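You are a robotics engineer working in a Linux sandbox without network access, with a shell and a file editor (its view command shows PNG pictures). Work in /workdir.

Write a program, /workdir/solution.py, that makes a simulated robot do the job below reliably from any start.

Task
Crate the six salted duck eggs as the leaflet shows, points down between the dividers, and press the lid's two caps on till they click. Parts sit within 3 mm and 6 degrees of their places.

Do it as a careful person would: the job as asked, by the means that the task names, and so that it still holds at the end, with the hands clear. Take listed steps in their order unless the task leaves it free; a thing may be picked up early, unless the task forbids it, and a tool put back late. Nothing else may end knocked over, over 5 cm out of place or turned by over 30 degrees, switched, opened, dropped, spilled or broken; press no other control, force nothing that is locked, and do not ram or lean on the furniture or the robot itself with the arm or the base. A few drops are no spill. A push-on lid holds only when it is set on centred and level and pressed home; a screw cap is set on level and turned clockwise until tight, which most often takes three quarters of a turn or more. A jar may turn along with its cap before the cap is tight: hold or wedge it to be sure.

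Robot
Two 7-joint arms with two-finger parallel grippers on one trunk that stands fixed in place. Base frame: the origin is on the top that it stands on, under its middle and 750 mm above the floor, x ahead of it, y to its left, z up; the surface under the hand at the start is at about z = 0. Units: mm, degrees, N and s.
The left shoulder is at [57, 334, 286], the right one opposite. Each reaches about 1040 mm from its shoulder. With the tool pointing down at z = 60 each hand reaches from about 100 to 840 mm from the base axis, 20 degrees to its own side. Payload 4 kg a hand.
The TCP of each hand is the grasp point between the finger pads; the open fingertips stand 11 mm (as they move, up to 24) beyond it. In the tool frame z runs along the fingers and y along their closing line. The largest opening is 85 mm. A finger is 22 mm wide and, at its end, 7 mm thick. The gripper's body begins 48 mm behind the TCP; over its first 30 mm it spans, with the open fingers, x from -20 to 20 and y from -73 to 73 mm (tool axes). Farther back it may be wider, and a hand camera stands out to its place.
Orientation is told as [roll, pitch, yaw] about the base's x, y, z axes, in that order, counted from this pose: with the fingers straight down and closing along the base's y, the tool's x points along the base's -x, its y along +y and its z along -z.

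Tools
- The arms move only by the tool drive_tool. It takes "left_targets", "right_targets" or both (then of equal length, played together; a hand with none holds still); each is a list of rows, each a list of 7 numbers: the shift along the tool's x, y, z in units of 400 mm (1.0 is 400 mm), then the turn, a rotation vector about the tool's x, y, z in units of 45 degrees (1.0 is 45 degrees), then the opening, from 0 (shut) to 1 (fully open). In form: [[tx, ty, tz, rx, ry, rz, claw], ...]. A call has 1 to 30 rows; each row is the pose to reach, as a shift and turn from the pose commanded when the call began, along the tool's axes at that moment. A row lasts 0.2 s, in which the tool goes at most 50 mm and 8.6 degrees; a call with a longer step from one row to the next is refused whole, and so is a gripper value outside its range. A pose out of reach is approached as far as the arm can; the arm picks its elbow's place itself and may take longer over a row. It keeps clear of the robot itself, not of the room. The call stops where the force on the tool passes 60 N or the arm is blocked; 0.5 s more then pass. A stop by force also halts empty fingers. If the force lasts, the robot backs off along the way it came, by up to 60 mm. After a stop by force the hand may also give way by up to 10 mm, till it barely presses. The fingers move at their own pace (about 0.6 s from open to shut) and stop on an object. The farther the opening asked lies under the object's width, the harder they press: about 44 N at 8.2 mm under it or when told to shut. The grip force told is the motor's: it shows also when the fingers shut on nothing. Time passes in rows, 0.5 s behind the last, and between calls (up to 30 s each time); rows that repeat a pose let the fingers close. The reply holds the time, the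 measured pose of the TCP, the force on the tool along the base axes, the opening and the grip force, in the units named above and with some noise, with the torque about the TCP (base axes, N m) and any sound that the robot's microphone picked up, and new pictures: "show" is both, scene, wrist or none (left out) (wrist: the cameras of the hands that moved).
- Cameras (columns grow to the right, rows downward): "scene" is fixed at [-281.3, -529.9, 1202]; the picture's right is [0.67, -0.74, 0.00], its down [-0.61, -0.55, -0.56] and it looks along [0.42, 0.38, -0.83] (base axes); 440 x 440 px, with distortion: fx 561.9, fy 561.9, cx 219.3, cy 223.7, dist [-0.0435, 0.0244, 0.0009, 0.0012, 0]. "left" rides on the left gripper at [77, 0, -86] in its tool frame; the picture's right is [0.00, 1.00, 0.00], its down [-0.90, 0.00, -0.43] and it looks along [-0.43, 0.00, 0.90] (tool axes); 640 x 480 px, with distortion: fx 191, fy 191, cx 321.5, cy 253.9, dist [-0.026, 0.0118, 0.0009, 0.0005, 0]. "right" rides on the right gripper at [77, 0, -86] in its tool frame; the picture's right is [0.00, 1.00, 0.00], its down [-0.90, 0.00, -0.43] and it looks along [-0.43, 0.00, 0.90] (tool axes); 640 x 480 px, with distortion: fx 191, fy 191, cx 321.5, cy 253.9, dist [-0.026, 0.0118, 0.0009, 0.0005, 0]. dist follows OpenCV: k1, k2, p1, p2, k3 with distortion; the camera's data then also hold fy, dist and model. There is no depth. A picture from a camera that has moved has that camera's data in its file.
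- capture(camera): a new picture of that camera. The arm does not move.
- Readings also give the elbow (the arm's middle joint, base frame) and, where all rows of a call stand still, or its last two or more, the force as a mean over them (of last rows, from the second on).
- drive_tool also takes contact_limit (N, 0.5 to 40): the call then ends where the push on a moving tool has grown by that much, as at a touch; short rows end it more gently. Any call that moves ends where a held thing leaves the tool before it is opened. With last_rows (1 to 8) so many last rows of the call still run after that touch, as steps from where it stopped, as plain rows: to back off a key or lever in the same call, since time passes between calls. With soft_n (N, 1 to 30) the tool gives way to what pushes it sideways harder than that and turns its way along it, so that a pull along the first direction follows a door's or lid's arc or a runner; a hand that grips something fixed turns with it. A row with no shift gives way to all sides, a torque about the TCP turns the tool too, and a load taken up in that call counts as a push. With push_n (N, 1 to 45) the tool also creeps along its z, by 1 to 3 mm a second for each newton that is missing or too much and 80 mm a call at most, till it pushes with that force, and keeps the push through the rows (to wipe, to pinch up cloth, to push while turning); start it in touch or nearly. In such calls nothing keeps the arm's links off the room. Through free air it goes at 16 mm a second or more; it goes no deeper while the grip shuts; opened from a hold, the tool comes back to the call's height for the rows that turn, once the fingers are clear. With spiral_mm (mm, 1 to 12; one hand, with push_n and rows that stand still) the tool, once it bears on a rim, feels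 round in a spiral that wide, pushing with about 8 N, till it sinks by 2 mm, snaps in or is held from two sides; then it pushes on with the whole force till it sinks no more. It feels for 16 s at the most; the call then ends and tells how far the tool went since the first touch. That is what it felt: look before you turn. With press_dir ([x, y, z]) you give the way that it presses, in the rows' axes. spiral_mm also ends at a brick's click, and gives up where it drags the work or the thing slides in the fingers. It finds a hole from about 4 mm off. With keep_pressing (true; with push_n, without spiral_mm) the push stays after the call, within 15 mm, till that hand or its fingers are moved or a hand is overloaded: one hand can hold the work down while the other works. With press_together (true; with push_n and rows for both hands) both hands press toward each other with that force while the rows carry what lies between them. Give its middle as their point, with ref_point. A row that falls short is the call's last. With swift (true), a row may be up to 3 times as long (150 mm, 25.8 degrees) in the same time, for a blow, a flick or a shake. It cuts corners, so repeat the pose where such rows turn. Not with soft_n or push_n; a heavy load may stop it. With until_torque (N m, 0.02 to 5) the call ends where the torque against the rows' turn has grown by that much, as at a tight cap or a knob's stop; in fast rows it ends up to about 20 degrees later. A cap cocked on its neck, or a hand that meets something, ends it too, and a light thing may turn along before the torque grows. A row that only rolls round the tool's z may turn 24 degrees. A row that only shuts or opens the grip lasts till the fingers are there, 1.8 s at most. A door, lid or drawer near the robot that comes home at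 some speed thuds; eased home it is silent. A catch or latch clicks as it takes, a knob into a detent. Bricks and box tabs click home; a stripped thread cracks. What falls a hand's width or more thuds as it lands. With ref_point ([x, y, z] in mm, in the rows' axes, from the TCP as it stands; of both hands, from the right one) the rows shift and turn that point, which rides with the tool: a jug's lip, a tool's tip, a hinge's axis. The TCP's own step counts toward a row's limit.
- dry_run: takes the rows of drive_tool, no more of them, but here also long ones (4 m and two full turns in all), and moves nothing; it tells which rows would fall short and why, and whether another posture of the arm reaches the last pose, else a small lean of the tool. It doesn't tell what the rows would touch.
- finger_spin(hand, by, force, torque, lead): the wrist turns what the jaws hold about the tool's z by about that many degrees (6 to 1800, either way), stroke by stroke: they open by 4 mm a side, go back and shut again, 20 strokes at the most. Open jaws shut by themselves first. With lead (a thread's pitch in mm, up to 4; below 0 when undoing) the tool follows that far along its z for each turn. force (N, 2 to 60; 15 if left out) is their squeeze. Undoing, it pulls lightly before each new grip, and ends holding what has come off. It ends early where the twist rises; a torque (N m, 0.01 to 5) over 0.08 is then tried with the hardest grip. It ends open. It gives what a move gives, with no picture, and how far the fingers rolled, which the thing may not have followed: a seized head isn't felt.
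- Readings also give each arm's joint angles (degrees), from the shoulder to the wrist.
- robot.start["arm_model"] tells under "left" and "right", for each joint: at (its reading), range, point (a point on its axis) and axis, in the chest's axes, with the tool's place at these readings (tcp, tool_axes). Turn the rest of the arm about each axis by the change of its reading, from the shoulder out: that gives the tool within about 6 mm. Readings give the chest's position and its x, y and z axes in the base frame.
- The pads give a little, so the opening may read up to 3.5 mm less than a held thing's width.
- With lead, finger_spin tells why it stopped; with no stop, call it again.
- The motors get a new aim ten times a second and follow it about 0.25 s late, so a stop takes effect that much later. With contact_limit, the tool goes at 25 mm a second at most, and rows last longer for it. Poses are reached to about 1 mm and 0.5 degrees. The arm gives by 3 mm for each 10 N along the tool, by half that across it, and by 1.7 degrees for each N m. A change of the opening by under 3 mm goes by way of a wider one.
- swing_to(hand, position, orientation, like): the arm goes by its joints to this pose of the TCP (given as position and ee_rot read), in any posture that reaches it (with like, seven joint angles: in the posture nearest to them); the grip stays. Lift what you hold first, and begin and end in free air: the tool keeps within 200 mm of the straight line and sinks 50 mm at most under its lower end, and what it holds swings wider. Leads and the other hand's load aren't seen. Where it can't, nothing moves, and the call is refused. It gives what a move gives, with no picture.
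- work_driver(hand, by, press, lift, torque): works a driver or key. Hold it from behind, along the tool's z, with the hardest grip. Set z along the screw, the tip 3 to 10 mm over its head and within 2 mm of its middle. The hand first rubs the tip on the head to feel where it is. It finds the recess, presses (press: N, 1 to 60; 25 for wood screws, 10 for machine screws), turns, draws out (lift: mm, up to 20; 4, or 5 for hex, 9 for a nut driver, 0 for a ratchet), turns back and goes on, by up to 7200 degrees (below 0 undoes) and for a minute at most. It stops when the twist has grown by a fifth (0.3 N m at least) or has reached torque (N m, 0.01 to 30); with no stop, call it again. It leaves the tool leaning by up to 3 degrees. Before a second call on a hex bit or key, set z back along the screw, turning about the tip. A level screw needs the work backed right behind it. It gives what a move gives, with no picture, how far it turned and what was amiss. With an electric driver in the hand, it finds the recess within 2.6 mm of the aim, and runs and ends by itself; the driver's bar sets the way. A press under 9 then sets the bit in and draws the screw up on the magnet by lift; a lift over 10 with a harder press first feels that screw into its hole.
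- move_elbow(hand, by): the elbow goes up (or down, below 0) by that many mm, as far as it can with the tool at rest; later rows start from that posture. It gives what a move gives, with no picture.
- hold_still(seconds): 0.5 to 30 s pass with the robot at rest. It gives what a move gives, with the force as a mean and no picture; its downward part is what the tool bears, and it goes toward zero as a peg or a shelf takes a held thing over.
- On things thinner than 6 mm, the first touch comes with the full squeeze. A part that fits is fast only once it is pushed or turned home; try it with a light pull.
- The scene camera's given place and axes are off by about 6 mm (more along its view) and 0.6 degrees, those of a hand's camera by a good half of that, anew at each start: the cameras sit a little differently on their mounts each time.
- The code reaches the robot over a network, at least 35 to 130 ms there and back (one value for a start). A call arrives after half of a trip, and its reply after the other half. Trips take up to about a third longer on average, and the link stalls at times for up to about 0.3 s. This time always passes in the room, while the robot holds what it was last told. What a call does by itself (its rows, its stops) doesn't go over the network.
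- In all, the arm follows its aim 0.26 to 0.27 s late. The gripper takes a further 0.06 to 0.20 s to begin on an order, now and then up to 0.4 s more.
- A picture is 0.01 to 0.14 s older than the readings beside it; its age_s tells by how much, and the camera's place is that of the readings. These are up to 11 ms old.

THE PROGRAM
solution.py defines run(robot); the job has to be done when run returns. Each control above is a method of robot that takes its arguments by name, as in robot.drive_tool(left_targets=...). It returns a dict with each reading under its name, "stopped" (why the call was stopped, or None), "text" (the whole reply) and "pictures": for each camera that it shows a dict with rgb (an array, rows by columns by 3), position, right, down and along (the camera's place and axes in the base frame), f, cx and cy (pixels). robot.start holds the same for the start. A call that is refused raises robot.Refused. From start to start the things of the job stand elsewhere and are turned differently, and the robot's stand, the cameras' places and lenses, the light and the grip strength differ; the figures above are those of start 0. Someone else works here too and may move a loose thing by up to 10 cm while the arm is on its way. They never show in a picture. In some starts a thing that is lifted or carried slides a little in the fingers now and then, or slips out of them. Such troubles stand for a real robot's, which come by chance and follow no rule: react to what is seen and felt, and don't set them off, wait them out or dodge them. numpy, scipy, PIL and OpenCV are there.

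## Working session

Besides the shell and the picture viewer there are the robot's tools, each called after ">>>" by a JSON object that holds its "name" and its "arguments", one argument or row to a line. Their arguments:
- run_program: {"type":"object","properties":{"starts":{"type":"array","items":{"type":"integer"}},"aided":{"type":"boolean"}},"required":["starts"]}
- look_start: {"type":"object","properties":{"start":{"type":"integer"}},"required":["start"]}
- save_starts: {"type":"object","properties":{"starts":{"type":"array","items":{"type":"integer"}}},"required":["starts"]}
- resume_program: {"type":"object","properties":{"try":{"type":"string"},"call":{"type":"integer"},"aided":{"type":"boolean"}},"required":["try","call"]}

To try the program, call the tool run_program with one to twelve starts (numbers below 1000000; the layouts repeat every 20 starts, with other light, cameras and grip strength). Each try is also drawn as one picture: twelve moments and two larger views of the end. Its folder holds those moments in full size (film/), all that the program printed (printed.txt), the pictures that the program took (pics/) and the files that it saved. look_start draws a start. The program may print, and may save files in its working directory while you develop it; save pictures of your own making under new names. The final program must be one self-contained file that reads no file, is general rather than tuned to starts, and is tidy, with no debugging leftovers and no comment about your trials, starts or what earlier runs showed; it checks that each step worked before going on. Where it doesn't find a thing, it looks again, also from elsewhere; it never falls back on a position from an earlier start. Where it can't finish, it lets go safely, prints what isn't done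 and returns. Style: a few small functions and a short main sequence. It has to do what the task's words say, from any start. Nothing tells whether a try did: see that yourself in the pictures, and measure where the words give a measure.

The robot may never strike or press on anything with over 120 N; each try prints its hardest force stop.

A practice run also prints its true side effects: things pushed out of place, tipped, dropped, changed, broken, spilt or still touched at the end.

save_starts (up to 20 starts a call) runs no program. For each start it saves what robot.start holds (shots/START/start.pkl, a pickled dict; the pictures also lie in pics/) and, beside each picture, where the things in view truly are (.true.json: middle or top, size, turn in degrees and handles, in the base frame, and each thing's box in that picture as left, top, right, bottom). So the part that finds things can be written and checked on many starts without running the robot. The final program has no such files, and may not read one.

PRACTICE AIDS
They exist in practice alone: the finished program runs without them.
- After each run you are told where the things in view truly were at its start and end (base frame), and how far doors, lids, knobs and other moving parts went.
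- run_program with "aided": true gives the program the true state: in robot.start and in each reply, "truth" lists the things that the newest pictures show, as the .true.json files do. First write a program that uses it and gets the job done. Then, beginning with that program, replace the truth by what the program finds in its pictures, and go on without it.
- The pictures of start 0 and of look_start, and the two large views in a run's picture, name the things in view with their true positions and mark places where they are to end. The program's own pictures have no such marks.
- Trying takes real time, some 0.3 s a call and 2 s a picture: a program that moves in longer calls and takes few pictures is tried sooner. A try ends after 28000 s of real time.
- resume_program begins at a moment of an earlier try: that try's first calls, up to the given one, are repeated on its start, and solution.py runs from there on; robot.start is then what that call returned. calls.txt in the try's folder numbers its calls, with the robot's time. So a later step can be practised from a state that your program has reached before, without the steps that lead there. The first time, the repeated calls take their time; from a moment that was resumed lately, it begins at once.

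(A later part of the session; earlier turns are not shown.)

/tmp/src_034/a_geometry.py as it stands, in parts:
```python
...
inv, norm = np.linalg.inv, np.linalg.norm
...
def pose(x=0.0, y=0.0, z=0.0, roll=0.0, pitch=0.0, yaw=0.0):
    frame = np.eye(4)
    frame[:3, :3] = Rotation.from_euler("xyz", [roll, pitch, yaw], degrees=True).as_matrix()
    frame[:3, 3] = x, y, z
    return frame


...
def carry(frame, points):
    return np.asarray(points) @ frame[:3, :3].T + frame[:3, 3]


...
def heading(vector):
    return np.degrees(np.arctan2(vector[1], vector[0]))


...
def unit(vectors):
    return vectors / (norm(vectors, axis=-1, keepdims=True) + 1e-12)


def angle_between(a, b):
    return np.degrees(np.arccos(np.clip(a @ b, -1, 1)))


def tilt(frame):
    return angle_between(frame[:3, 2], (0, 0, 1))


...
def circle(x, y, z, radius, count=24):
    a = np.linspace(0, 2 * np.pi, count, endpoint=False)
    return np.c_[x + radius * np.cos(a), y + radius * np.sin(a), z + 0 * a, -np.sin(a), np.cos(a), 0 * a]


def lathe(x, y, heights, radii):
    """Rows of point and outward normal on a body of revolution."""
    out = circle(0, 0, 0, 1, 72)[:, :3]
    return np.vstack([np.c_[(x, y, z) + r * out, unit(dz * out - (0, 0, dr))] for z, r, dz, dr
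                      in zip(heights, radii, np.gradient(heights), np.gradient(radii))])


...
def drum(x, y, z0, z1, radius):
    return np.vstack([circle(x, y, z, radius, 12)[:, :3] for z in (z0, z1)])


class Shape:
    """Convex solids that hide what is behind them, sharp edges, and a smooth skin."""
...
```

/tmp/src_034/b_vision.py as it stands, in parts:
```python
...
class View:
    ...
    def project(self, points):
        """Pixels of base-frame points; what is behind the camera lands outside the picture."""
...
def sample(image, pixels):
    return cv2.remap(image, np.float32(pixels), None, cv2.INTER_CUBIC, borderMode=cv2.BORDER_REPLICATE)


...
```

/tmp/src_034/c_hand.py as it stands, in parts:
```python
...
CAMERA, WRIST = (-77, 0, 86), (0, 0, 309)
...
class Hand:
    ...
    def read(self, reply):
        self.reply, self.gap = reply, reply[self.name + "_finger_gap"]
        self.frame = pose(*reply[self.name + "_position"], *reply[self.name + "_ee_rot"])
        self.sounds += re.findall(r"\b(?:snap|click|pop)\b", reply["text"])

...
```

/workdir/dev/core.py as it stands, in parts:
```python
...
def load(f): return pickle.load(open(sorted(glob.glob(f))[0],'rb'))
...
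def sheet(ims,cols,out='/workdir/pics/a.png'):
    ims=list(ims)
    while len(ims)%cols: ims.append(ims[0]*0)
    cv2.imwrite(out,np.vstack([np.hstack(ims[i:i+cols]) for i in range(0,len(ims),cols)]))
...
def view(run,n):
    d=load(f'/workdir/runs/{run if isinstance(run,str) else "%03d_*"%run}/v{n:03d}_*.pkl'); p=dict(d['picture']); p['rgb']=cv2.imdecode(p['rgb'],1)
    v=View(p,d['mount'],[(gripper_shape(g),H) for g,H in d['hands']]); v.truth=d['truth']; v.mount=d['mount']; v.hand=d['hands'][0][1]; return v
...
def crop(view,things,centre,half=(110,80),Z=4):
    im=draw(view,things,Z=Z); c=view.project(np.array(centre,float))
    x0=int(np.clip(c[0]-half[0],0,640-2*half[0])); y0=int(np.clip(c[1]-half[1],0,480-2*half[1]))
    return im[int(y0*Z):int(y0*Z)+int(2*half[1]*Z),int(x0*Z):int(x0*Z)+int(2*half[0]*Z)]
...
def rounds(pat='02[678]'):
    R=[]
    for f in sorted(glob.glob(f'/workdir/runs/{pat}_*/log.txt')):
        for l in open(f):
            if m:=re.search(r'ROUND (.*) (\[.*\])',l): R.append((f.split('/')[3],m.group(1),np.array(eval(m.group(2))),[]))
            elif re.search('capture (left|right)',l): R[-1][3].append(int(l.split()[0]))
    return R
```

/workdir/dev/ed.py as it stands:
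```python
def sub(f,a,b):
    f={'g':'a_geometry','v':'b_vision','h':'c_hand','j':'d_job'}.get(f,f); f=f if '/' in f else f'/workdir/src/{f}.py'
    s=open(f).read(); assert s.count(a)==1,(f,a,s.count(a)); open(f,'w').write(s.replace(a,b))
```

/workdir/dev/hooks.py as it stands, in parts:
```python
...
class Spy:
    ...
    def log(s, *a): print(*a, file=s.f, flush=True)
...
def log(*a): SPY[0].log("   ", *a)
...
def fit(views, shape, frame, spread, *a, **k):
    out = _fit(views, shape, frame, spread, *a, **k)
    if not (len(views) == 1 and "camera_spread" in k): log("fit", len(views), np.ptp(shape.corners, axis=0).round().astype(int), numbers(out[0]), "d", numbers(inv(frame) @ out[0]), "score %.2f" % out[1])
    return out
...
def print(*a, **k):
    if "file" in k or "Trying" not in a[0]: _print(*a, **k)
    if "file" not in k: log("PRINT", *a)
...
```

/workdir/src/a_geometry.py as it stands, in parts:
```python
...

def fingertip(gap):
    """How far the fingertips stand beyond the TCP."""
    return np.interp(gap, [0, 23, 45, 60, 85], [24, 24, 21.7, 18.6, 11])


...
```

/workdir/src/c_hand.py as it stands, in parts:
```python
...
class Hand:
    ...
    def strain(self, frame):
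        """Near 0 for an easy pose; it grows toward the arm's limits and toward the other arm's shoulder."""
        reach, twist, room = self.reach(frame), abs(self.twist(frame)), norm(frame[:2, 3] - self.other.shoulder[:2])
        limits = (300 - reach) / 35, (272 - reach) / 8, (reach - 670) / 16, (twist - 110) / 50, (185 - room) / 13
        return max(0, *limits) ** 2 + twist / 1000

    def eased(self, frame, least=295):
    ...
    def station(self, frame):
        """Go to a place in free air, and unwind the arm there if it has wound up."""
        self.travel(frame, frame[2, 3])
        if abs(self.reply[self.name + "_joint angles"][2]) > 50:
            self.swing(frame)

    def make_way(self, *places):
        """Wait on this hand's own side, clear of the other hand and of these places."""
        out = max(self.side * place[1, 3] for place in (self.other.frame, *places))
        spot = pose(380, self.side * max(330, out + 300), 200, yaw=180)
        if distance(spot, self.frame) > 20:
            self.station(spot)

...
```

View /tmp/a.png

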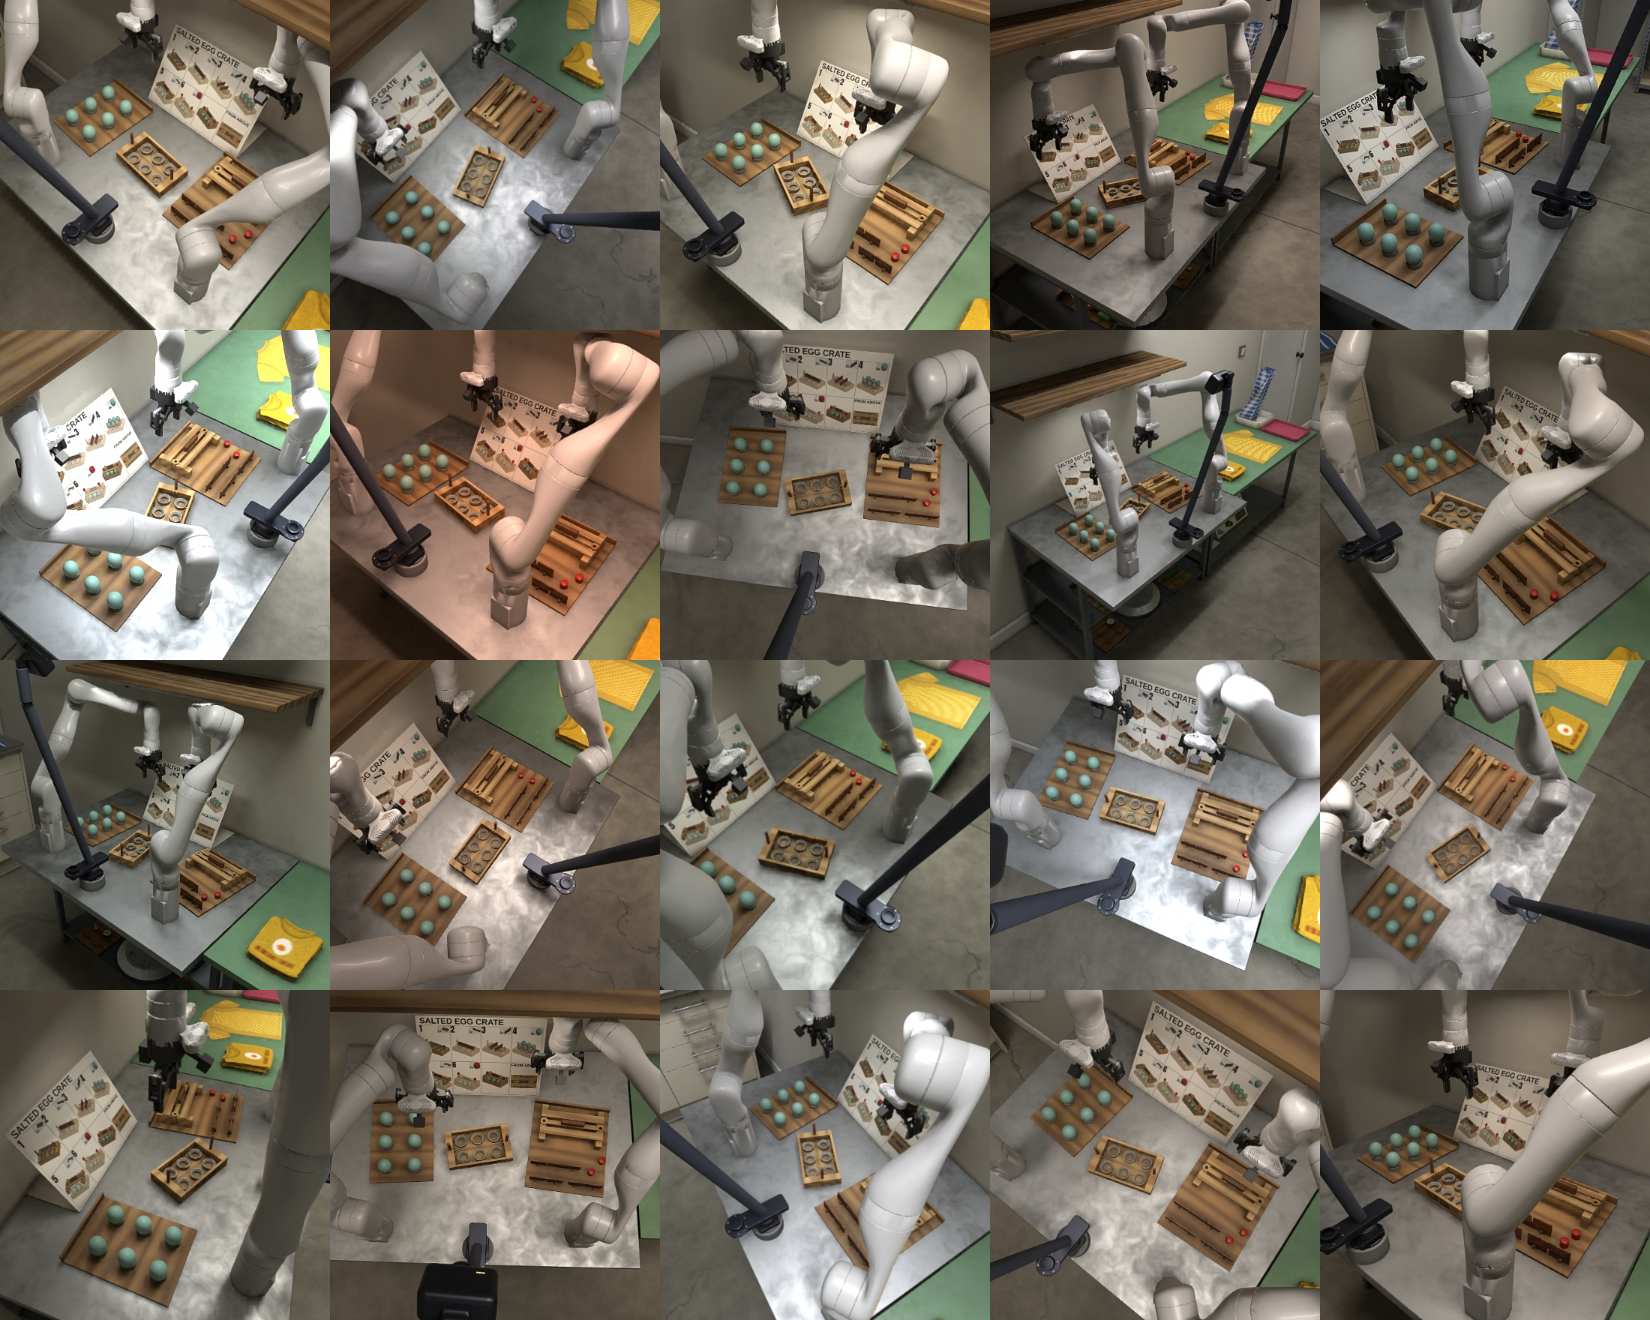

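```bash
cd /workdir && cat dev/t13.py; cat dev/F; dev/F 034_start117 | head -24 | cut -c1-150
```

```text
exec(open('/workdir/dev/core.py').read())
from multiprocessing import Pool
np.set_printoptions(precision=0)
def cases():
    R=[r for r in rounds() if r[1].endswith(tuple(sys.argv[1].split(',')))]
    for f in sorted(glob.glob('/workdir/runs/03[0-9]_*/log.txt')):
        caps=[]; seen=set()
        for l in open(f):
            if re.search(r'^\d+ capture',l): caps.append(int(l.split()[0]))
            if (m:=re.search(r'PRINT fallen (\w+) .* true (\[.*\])',l)) and m.group(1) in sys.argv[1] and m.group(2) not in seen:
                seen.add(m.group(2)); R.append((f.split('/')[3],m.group(1),np.array(eval(m.group(2))),caps[-3:]))
    return R
def job(a):
    run,name,c,ns=a; vs=[view(run,n) for n in ns]; rng=np.random.default_rng(ns[0])
    kind=[k for k in (EGG,CAP,LONG,SHORT,LID) if name.endswith(k.name)][0]
    t=min(vs[0].truth,key=lambda t:norm(c-t['centre']))
    g=pose(*(c+rng.normal(size=3)*5)); t0=time.time()
    def settle(frame):
        T=3 if kind is EGG else 0
        for spread in np.outer((6, 4, 3, 2, 1), (1, 1, 1, T, T, 3)):
            frame, score, _ = fit(vs, kind.shape, frame, spread, pivot=pose(*frame[:3,3]))
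        return score, frame
    F=[settle(g@w) for w in [pose(), pose(roll=180), *(pose(pitch=90, yaw=yaw) for yaw in range(0, 360, 45))]]
    F.sort(key=lambda f:-f[0]); b=F[0][1]
    o=[f for f in F if angle_between(f[1][:3,2],b[:3,2])>40]
    return f"{run} {ns[0]} {kind.name} {c} tilt {t['tilt']} | err {b[:3,3]-c} tilt {tilt(b):.0f} head {heading(b[:3,2]):.0f} score {F[0][0]:.2f} n {sum(angle_between(f[1][:3,2],b[:3,2])<8 for f in F)} other {o and '%.2f %.0f %.0f'%(o[0][0],tilt(o[0][1]),heading(o[0][1][:3,2]))} {time.time()-t0:.0f}s", [crop(v,[(kind.shape,b)],c,(22,22),5) for v in vs]
with Pool(2) as p:
    out=p.map(job,cases())
    for s,_ in out: print(s)
    sheet([i for _,ims in out[:10] for i in ims],6,'/tmp/pv.png')
#!/usr/bin/env python3
import sys,re; exec(open('/workdir/dev/core.py').read()); np.set_printoptions(precision=0)
L=open(f'/workdir/runs/{sys.argv[1]}/log.txt').read().split('\n'); n=0
for i,l in enumerate(L):
    if l[:1].isdigit(): n=l.split()[0]
    if 'fit 3' in l and 'fit 3' in L[i-1] and 'fit 3' not in L[i+1]:
        o=[]
        for x in L[i-50:i][4::5]:
            m=re.match(r'\s+fit 3 \[.*?\] \[(.*)\] d \[(.*)\] score (.*)',x); F=pose(*map(float,m.group(1).split())); o.append((float(m.group(3)),'%s t%.0f h%.0f'%(F[:3,3],tilt(F),heading(F[:3,2]))))
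        print(n,*sorted(o)[::-1][:4])
428 (0.63, '[ 270. -330.   11.] t90 h8') (0.63, '[ 270. -330.   11.] t90 h7') (0.56, '[ 268. -330.   12.] t90 h-172') (0.56, '[ 268. -330.   12.] t90 
448 (0.75, '[ 286. -271.   17.] t180 h-46') (0.71, '[ 286. -271.   20.] t0 h0') (0.41, '[ 286. -269.   14.] t90 h-79') (0.39, '[ 285. -271.   13.] t90
468 (0.53, '[ 284. -263.   19.] t0 h0') (0.51, '[ 284. -262.   19.] t90 h105') (0.51, '[ 284. -262.   19.] t90 h104') (0.5, '[ 285. -264.   18.] t90 h
474 (0.55, '[ 284. -263.   20.] t0 h0') (0.52, '[ 284. -262.   14.] t90 h-79') (0.52, '[ 284. -262.   14.] t90 h-79') (0.5, '[ 284. -262.   19.] t90 h
480 (0.5, '[ 284. -262.   15.] t0 h0') (0.46, '[ 284. -264.   16.] t90 h-78') (0.45, '[ 284. -263.   18.] t90 h102') (0.45, '[ 284. -263.   18.] t90 h
486 (0.57, '[ 284. -264.   19.] t0 h0') (0.51, '[ 284. -263.   19.] t90 h103') (0.51, '[ 284. -263.   19.] t90 h103') (0.51, '[ 284. -263.   15.] t90 
553 (0.55, '[ 286. -254.   19.] t0 h0') (0.52, '[ 286. -253.   15.] t90 h-85') (0.51, '[ 287. -255.   19.] t90 h-80') (0.5, '[ 287. -255.   19.] t90 h
583 (0.55, '[ 286. -253.   19.] t0 h0') (0.52, '[ 286. -252.   12.] t90 h-82') (0.49, '[ 287. -254.   18.] t90 h-80') (0.46, '[ 287. -253.   19.] t90 
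589 (0.56, '[ 287. -253.   19.] t0 h0') (0.51, '[ 286. -253.   19.] t90 h99') (0.5, '[ 286. -253.   19.] t90 h99') (0.49, '[ 287. -253.   14.] t90 h-8
618 (0.52, '[ 286. -253.   18.] t0 h0') (0.5, '[ 287. -254.   18.] t90 h-81') (0.5, '[ 287. -254.   18.] t90 h-81') (0.48, '[ 286. -253.   19.] t90 h9
624 (0.55, '[ 286. -253.   19.] t0 h0') (0.51, '[ 286. -253.   19.] t90 h99') (0.51, '[ 286. -253.   19.] t90 h99') (0.5, '[ 286. -255.   18.] t90 h-8
654 (0.51, '[ 286. -254.   19.] t0 h0') (0.5, '[ 286. -253.   14.] t90 h-84') (0.5, '[ 286. -253.   14.] t90 h-84') (0.5, '[ 286. -253.   14.] t90 h-8
660 (0.56, '[ 286. -254.   19.] t0 h0') (0.52, '[ 286. -253.   19.] t90 h99') (0.52, '[ 286. -253.   19.] t90 h99') (0.5, '[ 286. -253.   14.] t90 h-8
689 (0.54, '[ 286. -254.   19.] t0 h0') (0.48, '[ 287. -255.   19.] t90 h-80') (0.48, '[ 287. -255.   19.] t90 h-80') (0.48, '[ 286. -253.   19.] t90 
695 (0.56, '[ 286. -254.   19.] t0 h0') (0.52, '[ 286. -255.   19.] t90 h-82') (0.52, '[ 286. -253.   19.] t90 h98') (0.51, '[ 286. -255.   19.] t90 h
```

```bash
cd /workdir && cat > dev/capcases.py <<'E'
def capcases():
    R=[(r[0],r[2],r[3]) for r in rounds() if r[1].endswith('cap')]
    for f in sorted(glob.glob('/workdir/runs/0[3-9][0-9]_*/log.txt')):
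        L=open(f).read().split('\n'); caps=[]; seen=[]
        for i,l in enumerate(L):
            if re.search(r'^\d+ capture',l): caps.append(int(l.split()[0]))
            if 'fit 3 [23 23' in l and 'fit 3' in L[i-1] and 'fit 3' not in L[i+1]:
                m=re.match(r'\s+fit 3 \[.*?\] \[(.*)\] d \[(.*)\] score (.*)',l); c=np.array(list(map(float,m.group(1).split()))[:3])
                if float(m.group(3))>0.45 and all(norm(c[:2]-s[:2])>4 for s in seen): seen.append(c); R.append((f.split('/')[3],c,caps[-3:]))
    return R
E
cat > dev/t22.py <<'E'
exec(open('/workdir/dev/core.py').read()); exec(open('/workdir/dev/capcases.py').read())
ims=[]
for k,(run,c,ns) in enumerate(capcases()):
    vs=[view(run,n) for n in ns[:3]]
    t=vs[0].truth and min(vs[0].truth,key=lambda t:norm(c-t['centre']))
    print(k,run,ns,c,t and (t['centre'],t['tilt']))
    row=[np.ascontiguousarray(crop(v,[],c,(19,19),3)) for v in vs]; cv2.putText(row[0],str(k),(2,14),0,.5,(255,255,255),1); ims.append(np.hstack(row+[row[0][:,:8]*0]))
sheet(ims,4,'/tmp/pv.png')
E
python3 -W ignore dev/t22.py
```

```text
0 026_start0 [52, 54, 56] [ 189. -261.   19.] ([189.0, -261.0, 19.0], 90)
1 027_start12 [40, 42, 44] [ 370. -327.   18.] ([370.0, -327.0, 18.0], 180)
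2 031_start46 [749, 751, 753] [ 254.3 -466.    20.2] ([252.0, -471.0, 11.0], 87)
3 031_start46 [760, 762, 764] [ 250.3 -470.8    7.1] ([252.0, -471.0, 11.0], 87)
4 031_start46 [860, 862, 864] [ 220.5 -392.1   19.1] ([221.0, -392.0, 19.0], 90)
5 031_start46 [1018, 1020, 1022] [ 220.5 -400.2   18.1] ([221.0, -400.0, 18.0], 0)
6 033_start103 [377, 379, 381] [332.4 -24.3   9.6] None
7 033_start105 [403, 405, 407] [ 230.6 -242.9   18.5] None
8 033_start105 [423, 425, 427] [ 295.7 -281.1   17.7] None
9 033_start105 [443, 445, 447] [ 292.6 -277.    18.8] None
10 033_start105 [463, 465, 467] [ 291.6 -259.1   18.7] None
11 034_start114 [534, 536, 538] [ 249.1 -328.5   19.4] None
12 034_start114 [554, 556, 558] [ 296.7 -478.5   17.7] None
13 034_start114 [574, 576, 578] [ 300.7 -474.2   19. ] None
14 034_start117 [424, 426, 428] [ 270.  -330.    11.1] None
15 034_start117 [444, 446, 448] [ 286.3 -270.6   17.4] None
16 034_start117 [464, 466, 468] [ 284.2 -263.1   19.3] None
17 034_start117 [549, 551, 553] [ 286.4 -253.5   19. ] None
```

View /tmp/pv.png

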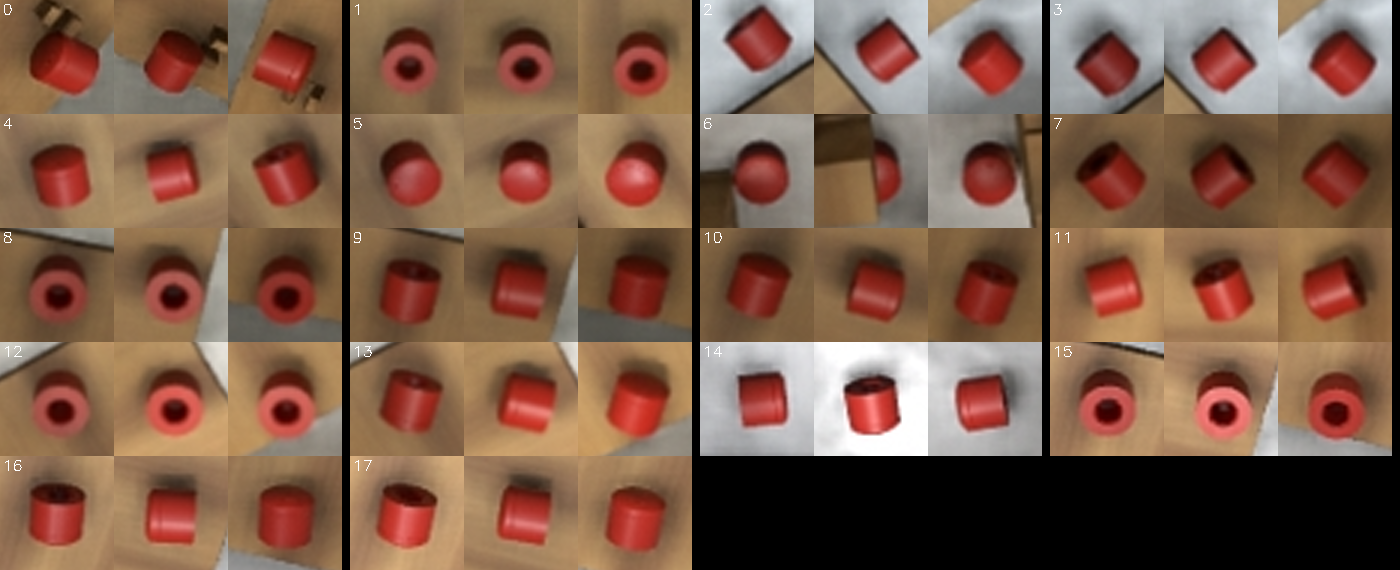

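```bash
cd /workdir && grep -h -o '"name": "[a-z ]*cap"[^}]*' shots/0/pics/000_right.true.json | head -2; python3 -c "
import json;d=json.load(open('shots/0/pics/000_scene.true.json'));print([t for t in (d if isinstance(d,list) else d['things']) if 'cap' in t['name']][:1])"; cat > dev/t23.py <<'E'
exec(open('/workdir/dev/core.py').read()); exec(open('/workdir/dev/capcases.py').read())
from multiprocessing import Pool
np.set_printoptions(precision=0)
def smooth_cap(dome):
    a=np.radians(np.arange(0,90,5))
    heights=np.r_[-9.5-.5*np.sin(a[::-1]), np.arange(-8,7,1.0), 7.5+dome*np.sin(a)]
    radii=np.r_[10.9+.5*np.cos(a[::-1]), np.full(15,11.4), 11.4*np.cos(a)**.5]
    return Shape([drum(0,0,-10,8,11.4)],skin=[lathe(0,0,heights,radii)])
def hollow(views,frame):
    "brightness of each end's middle"
    out=[]
    for z in (-10,10):
        vals=[]
        for v in views:
            el=unit(carry(inv(frame),v.camera[:3,3])-(0,0,z))[2]*np.sign(z)
            red=lambda r:sample(v.rgb,v.project(carry(frame,circle(0,0,z,r)[None,:,:3])))[...,0].mean()
            vals.append((el,red(2)/red(8.5)))
        out.append('%.2f:%.2f'%max(vals))
    return out
S=smooth_cap(float(sys.argv[1]))
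def job(a):
    k,(run,c,ns)=a; vs=[view(run,n) for n in ns[:3]]; g=pose(*(c+np.random.default_rng(k).normal(size=3)*4))
    def settle(frame):
        for spread in np.outer((6, 4, 3, 2, 1), (1, 1, 1, 0,0, 3)):
            frame, score, _ = fit(vs, S, frame, spread, pivot=pose(*frame[:3,3]))
        return score, frame
    F=[settle(g@w) for w in [pose(), pose(roll=180), *(pose(pitch=90, yaw=yaw) for yaw in range(0, 360, 45))]]
    F.sort(key=lambda f:-f[0]); b=F[0][1]
    opp=[f for f in F if angle_between(f[1][:3,2],b[:3,2])>150][:1]; oth=[f for f in F if 30<angle_between(f[1][:3,2],b[:3,2])<150][:1]
    return f"{k} {b[:3,3]} t{tilt(b):.0f} h{heading(b[:3,2]):.0f} {F[0][0]:.2f} opp {opp and round(opp[0][0],2)} other {oth[0][0]:.2f} t{tilt(oth[0][1]):.0f} {hollow(vs,b)}", np.hstack([crop(v,[(S,b)],c,(19,19),3) for v in vs])
with Pool(2) as p:
    out=p.map(job,list(enumerate(capcases())))
    for s,_ in out: print(s)
    sheet([i for _,i in out],4,'/tmp/pv.png')
E
python3 -W ignore dev/t23.py 2.5
```

```text
"name": "post cap", "centre": [250.0, -330.0, 18.0], "size": [23.0, 23.0, 20.0], "yaw": -90.0, "tilt": 0, "foot_top_z": [8.0, 28.0], "box": [239, 27, 258, 56]
"name": "post cap", "centre": [295.0, -355.0, 18.0], "size": [23.0, 23.0, 20.0], "yaw": -90.0, "tilt": 0, "foot_top_z": [8.0, 28.0], "box": [229, 69, 247, 92]
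[{'name': 'post cap', 'centre': [250.0, -330.0, 18.0], 'size': [23.0, 23.0, 20.0], 'yaw': -90.0, 'tilt': 0, 'foot_top_z': [8.0, 28.0], 'box': [305, 313, 315, 326]}]
0 [ 189. -261.   20.] t90 h1 0.86 opp 0.71 other 0.50 t90 ['-0.14:1.10', '0.53:0.91']
1 [ 371. -328.   19.] t180 h-91 0.63 opp 0.61 other 0.59 t90 ['0.90:0.36', '-0.91:1.82']
2 [ 252. -470.   11.] t90 h97 0.88 opp 0.81 other 0.72 t90 ['0.27:0.84', '0.31:0.79']
3 [ 252. -470.   11.] t90 h96 0.88 opp 0.83 other 0.70 t90 ['0.28:0.73', '0.24:0.78']
4 [ 221. -392.   19.] t90 h-96 0.84 opp 0.78 other 0.65 t90 ['0.30:0.84', '0.48:0.82']
5 [ 221. -400.   18.] t0 h0 0.91 opp 0.91 other 0.66 t90 ['-0.85:1.15', '0.87:1.09']
6 [332. -24.  10.] t0 h0 0.74 opp 0.71 other 0.61 t90 ['-0.92:1.36', '0.91:1.04']
7 [ 229. -242.   19.] t90 h160 0.84 opp 0.8 other 0.67 t90 ['0.41:0.45', '0.16:0.89']
8 [ 296. -281.   18.] t180 h-93 0.63 opp 0.62 other 0.53 t90 ['0.91:0.27', '-0.91:1.60']
9 [ 292. -275.   19.] t90 h91 0.82 opp 0.73 other 0.65 t90 ['0.36:0.90', '0.37:0.92']
10 [ 292. -261.   19.] t90 h-91 0.78 opp 0.69 other 0.62 t90 ['0.36:0.86', '0.36:0.83']
11 [ 248. -329.   18.] t90 h19 0.79 opp 0.75 other 0.58 t90 ['-0.09:1.01', '0.45:0.80']
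12 [ 297. -479.   18.] t180 h-93 0.65 opp 0.64 other 0.57 t90 ['0.90:0.35', '-0.91:1.74']
13 [ 300. -475.   19.] t90 h-136 0.73 opp 0.26 other 0.64 t90 ['0.40:0.95', '0.36:0.91']
14 [ 269. -330.   10.] t90 h7 0.75 opp 0.65 other 0.66 t90 ['-0.11:0.95', '0.40:0.87']
15 [ 286. -271.   18.] t180 h-90 0.68 opp 0.67 other 0.60 t90 ['0.90:0.30', '-0.91:1.67']
16 [ 284. -262.   19.] t90 h101 0.74 opp 0.6 other 0.59 t0 ['0.40:0.57', '0.38:0.83']
17 [ 286. -253.   19.] t90 h97 0.76 opp 0.64 other 0.61 t180 ['0.39:0.67', '0.37:0.82']
```

```bash
cd /workdir && cat > dev/t24.py <<'E'
exec(open('/workdir/dev/core.py').read())
ims=[]
for f in sorted(glob.glob('/workdir/runs/03*/log.txt')):
    L=open(f).read().split('\n'); run=f.split('/')[3]
    for i,l in enumerate(L):
        if re.search(r'^\d+ capture',l): n=int(l.split()[0])
        m=re.match(r'\s+fit 1 \[23 23 18\] \[(.*)\] d \[(.*)\] score (.*)',l)
        if m and tilt(F:=pose(*map(float,m.group(1).split())))>45 and tilt(F)<135:
            v=view(run,n); im=np.ascontiguousarray(crop(v,[],F[:3,3],(30,30),2.5)); e=carry(inv(F),v.camera[:3,3])
            cv2.putText(im,f'{run[-3:]} {n} {unit(e)[2]:.2f}',(2,14),0,.45,(255,255,255),1); ims.append(im)
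sheet(ims,10,'/tmp/pv.png')
E
python3 -W ignore dev/t24.py
```

```text
(no output)
```

View /tmp/pv.png

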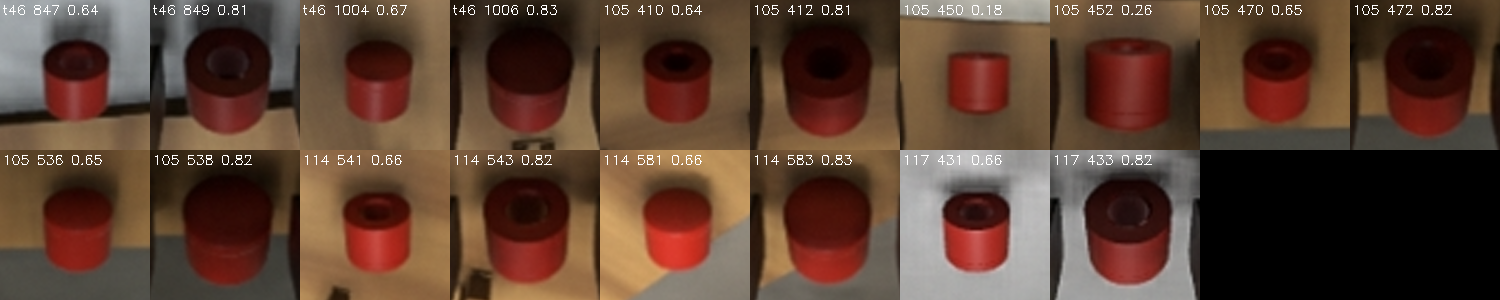

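```bash
cd /workdir && cat dev/t16.py | head -30; cat > dev/t25.py <<'E'
exec(open('/workdir/dev/core.py').read())
def smooth_cap(z0,z1,R=11.4,rr=11.4):
    a=np.radians(np.arange(0,90,5))
    heights=np.r_[-9.5-.5*np.sin(a[::-1]), np.linspace(-8,z0-1,12), z0+(z1-z0)*np.sin(a)]
    radii=np.r_[R-.5+.5*np.cos(a[::-1]), np.full(12,R), R-rr+rr*np.cos(a)]
    return Shape([drum(0,0,-10,7,11.4)],skin=[lathe(0,0,heights,radii)])
C=[]
for f in sorted(glob.glob('/workdir/runs/03*/log.txt')):
    L=open(f).read().split('\n'); run=f.split('/')[3]
    for i,l in enumerate(L):
        if re.search(r'^\d+ capture',l): n=int(l.split()[0])
        m=re.match(r'\s+fit 1 \[23 23 18\] \[(.*)\] d \[(.*)\] score (.*)',l)
        if m:
            F=pose(*map(float,m.group(1).split()))
            if any("'contact_limit': 4" in x for x in L[i-3:i]): C.append((run,n,F,float(m.group(3))))
V=[view(r,n) for r,n,_,_ in C]
if sys.argv[1]=='shape':
  for par in [(7.5,10),(6.5,10),(5.5,10),(7,9.5),(7,10.5),(7,10,11.5),(7,10,11.2),(7,10,11.4,8),(7,10,11.4,5)]:
    S=smooth_cap(*par); s=np.array([fit([v],S,c[2],(1,1,.5,0,0,1),pivot=pose(*c[2][:3,3]))[1] for v,c in zip(V,C)]); up=np.array([tilt(c[2])<10 for c in C])
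    print(par,s[up].mean().round(3),s[up].min().round(2),s[~up].mean().round(3),s[~up].min().round(2))
else:
  S=smooth_cap(7,10); o=[]
  for v,(r,n,F,s0) in zip(V,C):
    F,s,_=fit([v],S,F,(1,1,0,0,0,1),pivot=pose(*F[:3,3])); z=9.5*np.sign(carry(inv(F),v.camera[:3,3])[2])
    a,b=(np.log(sample(v.rgb,v.project(carry(F,circle(0,0,z,r)[None,:,:3]))).mean((0,1))+4) for r in (3,8))
    o.append((round(tilt(F)),'%s/%d %.2f>%.2f %s'%(r[-3:],n,s0,s,a-b),norm(a-b),(a-b)[0]))
  for t,s,*_ in o:
    if t>10: print(t,s)
  print(np.sort([x[2] for x in o if x[0]<10])); print(np.sort([x[3] for x in o if x[0]<10]))
E
python3 -W ignore dev/t25.py shape; python3 -W ignore dev/t25.py hole
```

```text
exec(open('/workdir/dev/core.py').read())
from multiprocessing import Pool
def cases(pat):
    R=[]
    for f in sorted(glob.glob(f'/workdir/runs/{pat}/log.txt')):
        L=open(f).read().split('\n'); caps=[]; k=-1
        for i,l in enumerate(L):
            if '=====' in l: k+=1
            if re.match(r'\d+ capture',l): caps.append(int(l.split()[0]))
            if l.startswith('    held') and 'fit 2' in L[i-1]:
                m=re.match(r'\s+fit 2 \[.*?\] \[(.*)\] d \[(.*)\] score (.*)',L[i-1]); c=re.match(r'\s+fit 2 \[.*?\] \[(.*)\] d',L[i-2])
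                F=pose(*map(float,m.group(1).split())); D=pose(*map(float,m.group(2).split()))
                R.append(dict(run=f.split('/')[3],ns=caps[-2:],k=k,pred=F@inv(D),fit=F,score=float(m.group(3)),crate=pose(*map(float,c.group(1).split())),hand=l.split()[1][0],out=next((x.split()[-1] for x in L[i:i+60] if 'lowered' in x),'')))
    return R
def prep(r):
    kind=STEPS[r['k']]; C=r['crate']; vs=[view(r['run'],n) for n in r['ns']]; vs.sort(key=lambda v:distance(v.hand,r['pred']))
    done=[(q.shape,C@s) for q in (LONG,SHORT,EGG) for s in q.seats][:r['k']]
    for v in vs: fit([v],(SHUT_CRATE if kind is CAP else CRATE).shape,C,(0,)*6,[(kind.shape,r['pred'])]+done,camera_spread=(0.4,0.4,0.4,0.1,0.1,0.1))
    return kind,vs
def job(r):
    kind,vs=prep(r); H=vs[0].hand; o=[]
    for V,sp in ((vs,(3,1,3,0,kind.swing,0)),(vs,(3,0,3,0,kind.swing,0))):
        F,s,_=fit(V,kind.shape,r['pred'],sp,pivot=H@pose(z=-15)); o+=[*(carry(inv(H),F[:3,3])-carry(inv(H),r['pred'][:3,3])),s]
    return o
if __name__=='__main__':
    R=cases('033_*')
    with Pool(2) as p: O=np.array(p.map(job,R))
    pickle.dump((R,O),open('/tmp/t16.pkl','wb'))
    for run in sorted({r['run'] for r in R}):
        for h in 'lr':
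(7.5, 10) 0.658 0.3 0.795 0.46
(6.5, 10) 0.641 0.36 0.757 0.43
(5.5, 10) 0.599 0.37 0.731 0.47
(7, 9.5) 0.647 0.31 0.775 0.47
(7, 10.5) 0.659 0.34 0.778 0.43
(7, 10, 11.5) 0.642 0.29 0.796 0.47
(7, 10, 11.2) 0.633 0.38 0.766 0.46
(7, 10, 11.4, 8) 0.66 0.3 0.779 0.45
(7, 10, 11.4, 5) 0.669 0.29 0.767 0.44
26 t46/758 0.39>0.52 [ 0.26 -0.27 -0.34]
23 t46/769 0.36>0.48 [ 0.08 -0.13 -0.15]
26 t46/838 0.38>0.46 [ 0.34 -0.18 -0.24]
91 t46/849 0.79>0.78 [0.04 0.38 0.65]
89 t46/1006 0.80>0.86 [0.12 0.11 0.06]
90 105/412 0.75>0.87 [-0.78 -0.89 -0.5 ]
180 105/432 0.79>0.81 [-1.08 -1.92 -1.9 ]
90 105/452 0.72>0.85 [-0.02 -0.39 -0.44]
90 105/472 0.82>0.86 [-0.42 -0.55 -0.39]
180 105/492 0.73>0.76 [-1.07 -1.82 -1.77]
90 105/538 0.78>0.86 [0.08 0.11 0.03]
90 114/543 0.78>0.87 [-0.37 -0.17 -0.23]
180 114/563 0.79>0.86 [-1.1  -1.83 -1.84]
90 114/583 0.81>0.93 [0.12 0.14 0.08]
90 117/433 0.76>0.85 [-0.09  0.21  0.36]
180 117/453 0.74>0.81 [-1.19 -1.91 -1.87]
[0.01 0.02 0.03 0.04 0.05 0.05 0.05 0.06 0.06 0.07 0.07 0.07 0.08 0.08 0.09 0.09 0.1  0.1  0.1  0.1  0.1  0.11 0.11 0.12 0.13 0.13 0.14 0.14 0.14 0.14 0.15 0.15 0.15
 0.15 0.15 0.16 0.16 0.16 0.17 0.18 0.18 0.19 0.19 0.2  0.2  0.2  0.21 0.21 0.22 0.22 0.22 0.22 0.23 0.28 0.28 0.28 0.29 0.3  0.3  0.3  0.31 0.32 0.33 0.35 0.36 0.36
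 0.38 0.39 0.4  0.4  0.4  0.4  0.45 0.46 0.48 0.55 0.56 0.73 0.74]
[-0.28 -0.15 -0.14 -0.13 -0.12 -0.12 -0.1  -0.1  -0.1  -0.1  -0.08 -0.07 -0.07 -0.05 -0.03 -0.02 -0.01 -0.01 -0.01 -0.01 -0.01 -0.    0.    0.    0.01  0.01  0.02  0.02
  0.02  0.02  0.02  0.02  0.02  0.03  0.03  0.03  0.04  0.04  0.04  0.04  0.04  0.05  0.05  0.05  0.05  0.05  0.05  0.06  0.06  0.06  0.07  0.07  0.07  0.07  0.07  0.08
  0.08  0.09  0.09  0.1   0.1   0.1   0.1   0.1   0.1   0.11  0.11  0.11  0.11  0.12  0.12  0.12  0.13  0.13  0.15  0.17  0.17  0.18  0.18]
```

```bash
cd /workdir && n=$(grep -n -m1 REFUSED runs/034_start126/log.txt | cut -d: -f1); head -$((n+40)) runs/034_start126/log.txt | grep -E "^[0-9]+ (drive|swing) l|REFUSED|=====" | tail -42 | sed -E 's/ F \[[^]]*\]//; s/; the commanded pose is now the measured one//; s/\{.*\}//; s/\.[0-9]//g; s/left hand out of reach, approached as far as the arm can//' | cut -c1-170
```

```text
284 drive l 480  [249, -12, 108] [0, 20, 127] g 49 0 j [69, 20, 7, 133, 4, 6, -14]
285 drive l 481  [249, -12, 128] [0, 20, 127] g 49 0 j [69, 17, 7, 131, 4, 11, -14]
288 drive l 482  [255, -19, 103] [0, -2, 127] g 49 0 j [60, 29, 0, 109, -1, 42, -5]
289 drive l 485  [255, -19, 73] [0, -2, 127] g 49 0 j [59, 33, 0, 111, -1, 38, -5]
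290 drive l 487  [255, -19, 73] [0, -2, 127] g 43 20 j [59, 33, 0, 111, -1, 38, -5]
291 drive l 488  [256, -19, 79] [0, -2, 127] g 43 20 j [59, 32, 0, 110, -1, 39, -5]
292 drive l 488  [252, -17, 80] [-0, 2, 127] g 43 20 j [63, 29, 2, 116, 0, 31, -9]
293 drive l 490  [252, -17, 77] [-0, 2, 127] g 43 20 j [63, 30, 1, 116, 0, 31, -9]
294 drive l 490  [252, -17, 77] [-0, 2, 127] g 43 20 j [63, 30, 1, 116, 0, 31, -8]
295 drive l 492  [253, -17, 73] [-0, 2, 126] g 43 20 j [63, 30, 1, 116, 0, 30, -8] stopped in row 6 (left hand): TOUCH
296 drive l 493  [253, -17, 73] [-0, 2, 126] g 50 0 j [63, 30, 1, 116, 0, 30, -8]
297 drive l 494  [253, -16, 108] [-0, 2, 126] g 50 0 j [63, 26, 1, 114, 0, 36, -8]
298 drive l 495  [252, -17, 129] [-0, 2, 126] g 50 0 j [63, 24, 1, 113, 0, 40, -9]
    ===== egg
302 drive l 501  [299, 290, 229] [0, -11, 179] g 50 0 j [29, 5, 24, 118, -3, 68, -2]
304 drive l 506  [225, 364, 159] [0, 20, 45] g 65 0 j [93, -24, 105, 134, 14, 57, 134]
305 drive l 509  [224, 364, 109] [0, 20, 45] g 65 0 j [105, -31, 117, 138, 23, 46, 126]
307 drive l 512  [224, 364, 59] [0, 20, 45] g 58 0 j [114, -39, 129, 141, 34, 36, 119]
309 drive l 514  [224, 364, 60] [0, 20, 45] g 43 20 j [114, -39, 129, 141, 34, 36, 119]
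310 drive l 515  [224, 363, 100] [0, 20, 45] g 43 19 j [106, -33, 118, 139, 25, 44, 125]
311 drive l 518  [318, -23, 175] [0, 19, 37] g 43 20 j [175, -52, 101, 100, 35, 64, 62]
312 drive l 522  [317, -21, 109] [-0, 20, 36] g 43 20 j [175, -67, 95, 105, 53, 65, 50]
317 drive l 528  [319, -22, 106] [-0, 20, 36] g 43 20 j [175, -69, 94, 105, 55, 66, 49]
318 drive l 529  [318, -21, 99] [-0, 20, 36] g 43 20 j [175, -71, 93, 105, 57, 67, 47] : row 4 (row 4: joint 1 at its end (1 is at the shoulder); short by 3 mm and 0 degr
319 drive l 530  [318, -22, 110] [-0, 20, 36] g 43 20 j [175, -70, 92, 105, 56, 68, 47]
321 drive l 539  [380, 330, 199] [0, -0, 180] g 43 20 j [118, -25, 101, 119, 29, 58, -31]
REFUSED swing_to it found no way there; nothing moved
325 drive l 550  [318, -21, 174] [-0, 20, 36] g 43 20 j [174, -65, 86, 101, 49, 74, 50]
326 drive l 553  [318, -23, 110] [-0, 20, 36] g 43 20 j [175, -69, 92, 105, 56, 68, 48]
331 drive l 559  [321, -23, 106] [-0, 20, 37] g 43 20 j [175, -73, 89, 105, 60, 71, 45]
332 drive l 561  [319, -22, 94] [-0, 20, 37] g 43 20 j [175, -76, 88, 106, 62, 72, 43] : row 6 (row 6: joint 1 at its end (1 is at the shoulder); short by 4 mm and 1 degr
333 drive l 562  [320, -22, 110] [-0, 20, 37] g 43 21 j [175, -74, 87, 105, 61, 73, 44]
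335 drive l 572  [377, 331, 198] [0, 0, -179] g 43 20 j [115, -33, 91, 120, 37, 63, -42]
REFUSED swing_to it found no way there; nothing moved
336 drive l 576  [223, 363, 189] [-0, 20, 44] g 43 20 j [110, -80, 49, 131, 36, 101, 58]
337 drive l 583  [223, 363, 101] [-0, 20, 45] g 43 21 j [110, -92, 59, 139, 50, 100, 56]
338 drive l 587  [223, 364, 60] [0, 20, 45] g 43 20 j [109, -96, 68, 141, 58, 98, 58] stopped in row 15 (left hand): TOUCH
339 drive l 588  [223, 363, 60] [0, 20, 45] g 54 0 j [109, -95, 68, 141, 58, 98, 58]
340 drive l 593  [300, 289, 229] [-0, -12, -179] g 54 0 j [120, -16, 102, 118, 12, 70, -25]
341 swing l 599  [299, 290, 230] [-0, -11, 179] g 54 0 j [5, 5, -1, 117, -1, 68, -6]
343 drive l 604  [299, 338, 150] [0, -0, 101] g 85 0 j [-4, 6, -2, 135, 0, 39, 80]
345 drive l 607  [297, 374, 149] [0, 0, -169] g 85 0 j [-1, 5, 10, 135, -2, 38, 2]
```

```bash
cd /workdir && cat dev/ed.py; cat > /tmp/e1.py <<'E'
exec(open('/workdir/dev/ed.py').read())
sub('h','''        """Near 0 for an easy pose; it grows toward the arm's limits and toward the other arm's shoulder."""
        reach, twist, room = self.reach(frame), abs(self.twist(frame)), norm(frame[:2, 3] - self.other.shoulder[:2])
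        limits = (300 - reach) / 35, (272 - reach) / 8, (reach - 670) / 16, (twist - 110) / 50, (185 - room) / 13
        return max(0, *limits) ** 2 + twist / 1000
''','''        """Near 0 for an easy pose; it grows toward the arm's limits, the other arm's shoulder and the trunk."""
        reach, twist = self.reach(frame), abs(self.twist(frame))
        limits = (300 - reach) / 35, (272 - reach) / 8, (reach - 670) / 16, (twist - 110) / 50
        to_other, to_trunk = norm(frame[:2, 3] - self.other.shoulder[:2]), norm(carry(frame, WRIST)[:2])
        return max(0, *limits, (185 - to_other) / 13, (90 - to_trunk) / 40) ** 2 + twist / 1000
''')
sub('h','''        out = max(self.side * place[1, 3] for place in (self.other.frame, *places))
        spot = pose(380, self.side * max(330, out + 300), 200, yaw=180)
''','''        out = max(30, *(self.side * place[1, 3] for place in (self.other.frame, *places)))
        spot = pose(400 - 0.65 * out, self.side * (300 + out), 200, yaw=180)
''')
sub('h','''[2]) > 50:''','''[2]) > 20:''')
sub('g','''def fingertip(gap):''','''def cap_silhouette():
    """A cap with its dome and no inner edges, which are too faint when it lies on its side."""
    a = np.radians(np.arange(0, 90, 5))
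    heights = np.r_[-9.5 - 0.5 * np.sin(a[::-1]), -8:7, 7.5 + 2.5 * np.sin(a)]
    radii = np.r_[10.9 + 0.5 * np.cos(a[::-1]), np.full(15, 11.4), 11.4 * np.sqrt(np.cos(a))]
    return Shape([drum(0, 0, -10, 8, 11.4)], skin=[lathe(0, 0, heights, radii)])


def fingertip(gap):''')
E
python3 /tmp/e1.py; grep -h -B1 "swing [lr]" runs/033_start10[0-3]/log.txt | grep -c swing; python3 - <<'E'
import glob,re,numpy as np
J=[]
for f in glob.glob('/workdir/runs/03[34]*/log.txt'):
    for l in open(f):
        m=re.match(r'\d+ drive [lr] \S+  \[(.*?)\] \[(.*?)\].* j (\[.*?\])',l)
        if m:
            p=eval(m.group(1)); r=eval(m.group(2))
            if abs(abs(r[2])-180)<1 and (abs(p[2]-200)<4 or abs(p[2]-230)<3): J.append((abs(p[1]),abs(eval(m.group(3))[2])))
J=np.array(J); print(len(J)/24,[(J[:,1]>t).sum()/24 for t in (20,30,50)])
for lo,hi in ((0,100),(100,300),(300,340),(340,450),(450,700)): s=(J[:,0]>lo)&(J[:,0]<hi); print(lo,hi,s.sum(),np.percentile(J[s,1],[25,50,75,95]))
E
```

```text
def sub(f,a,b):
    f={'g':'a_geometry','v':'b_vision','h':'c_hand','j':'d_job'}.get(f,f); f=f if '/' in f else f'/workdir/src/{f}.py'
    s=open(f).read(); assert s.count(a)==1,(f,a,s.count(a)); open(f,'w').write(s.replace(a,b))
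10
52.125 [np.float64(16.083333333333332), np.float64(9.25), np.float64(1.75)]
0 100 65 [ 4.   7.   9.  42.8]
100 300 518 [ 5.   13.   24.   56.15]
300 340 435 [ 5. 13. 23. 45.]
340 450 134 [ 4.   10.   18.   37.05]
450 700 99 [ 8.  15.  30.  42.1]
```

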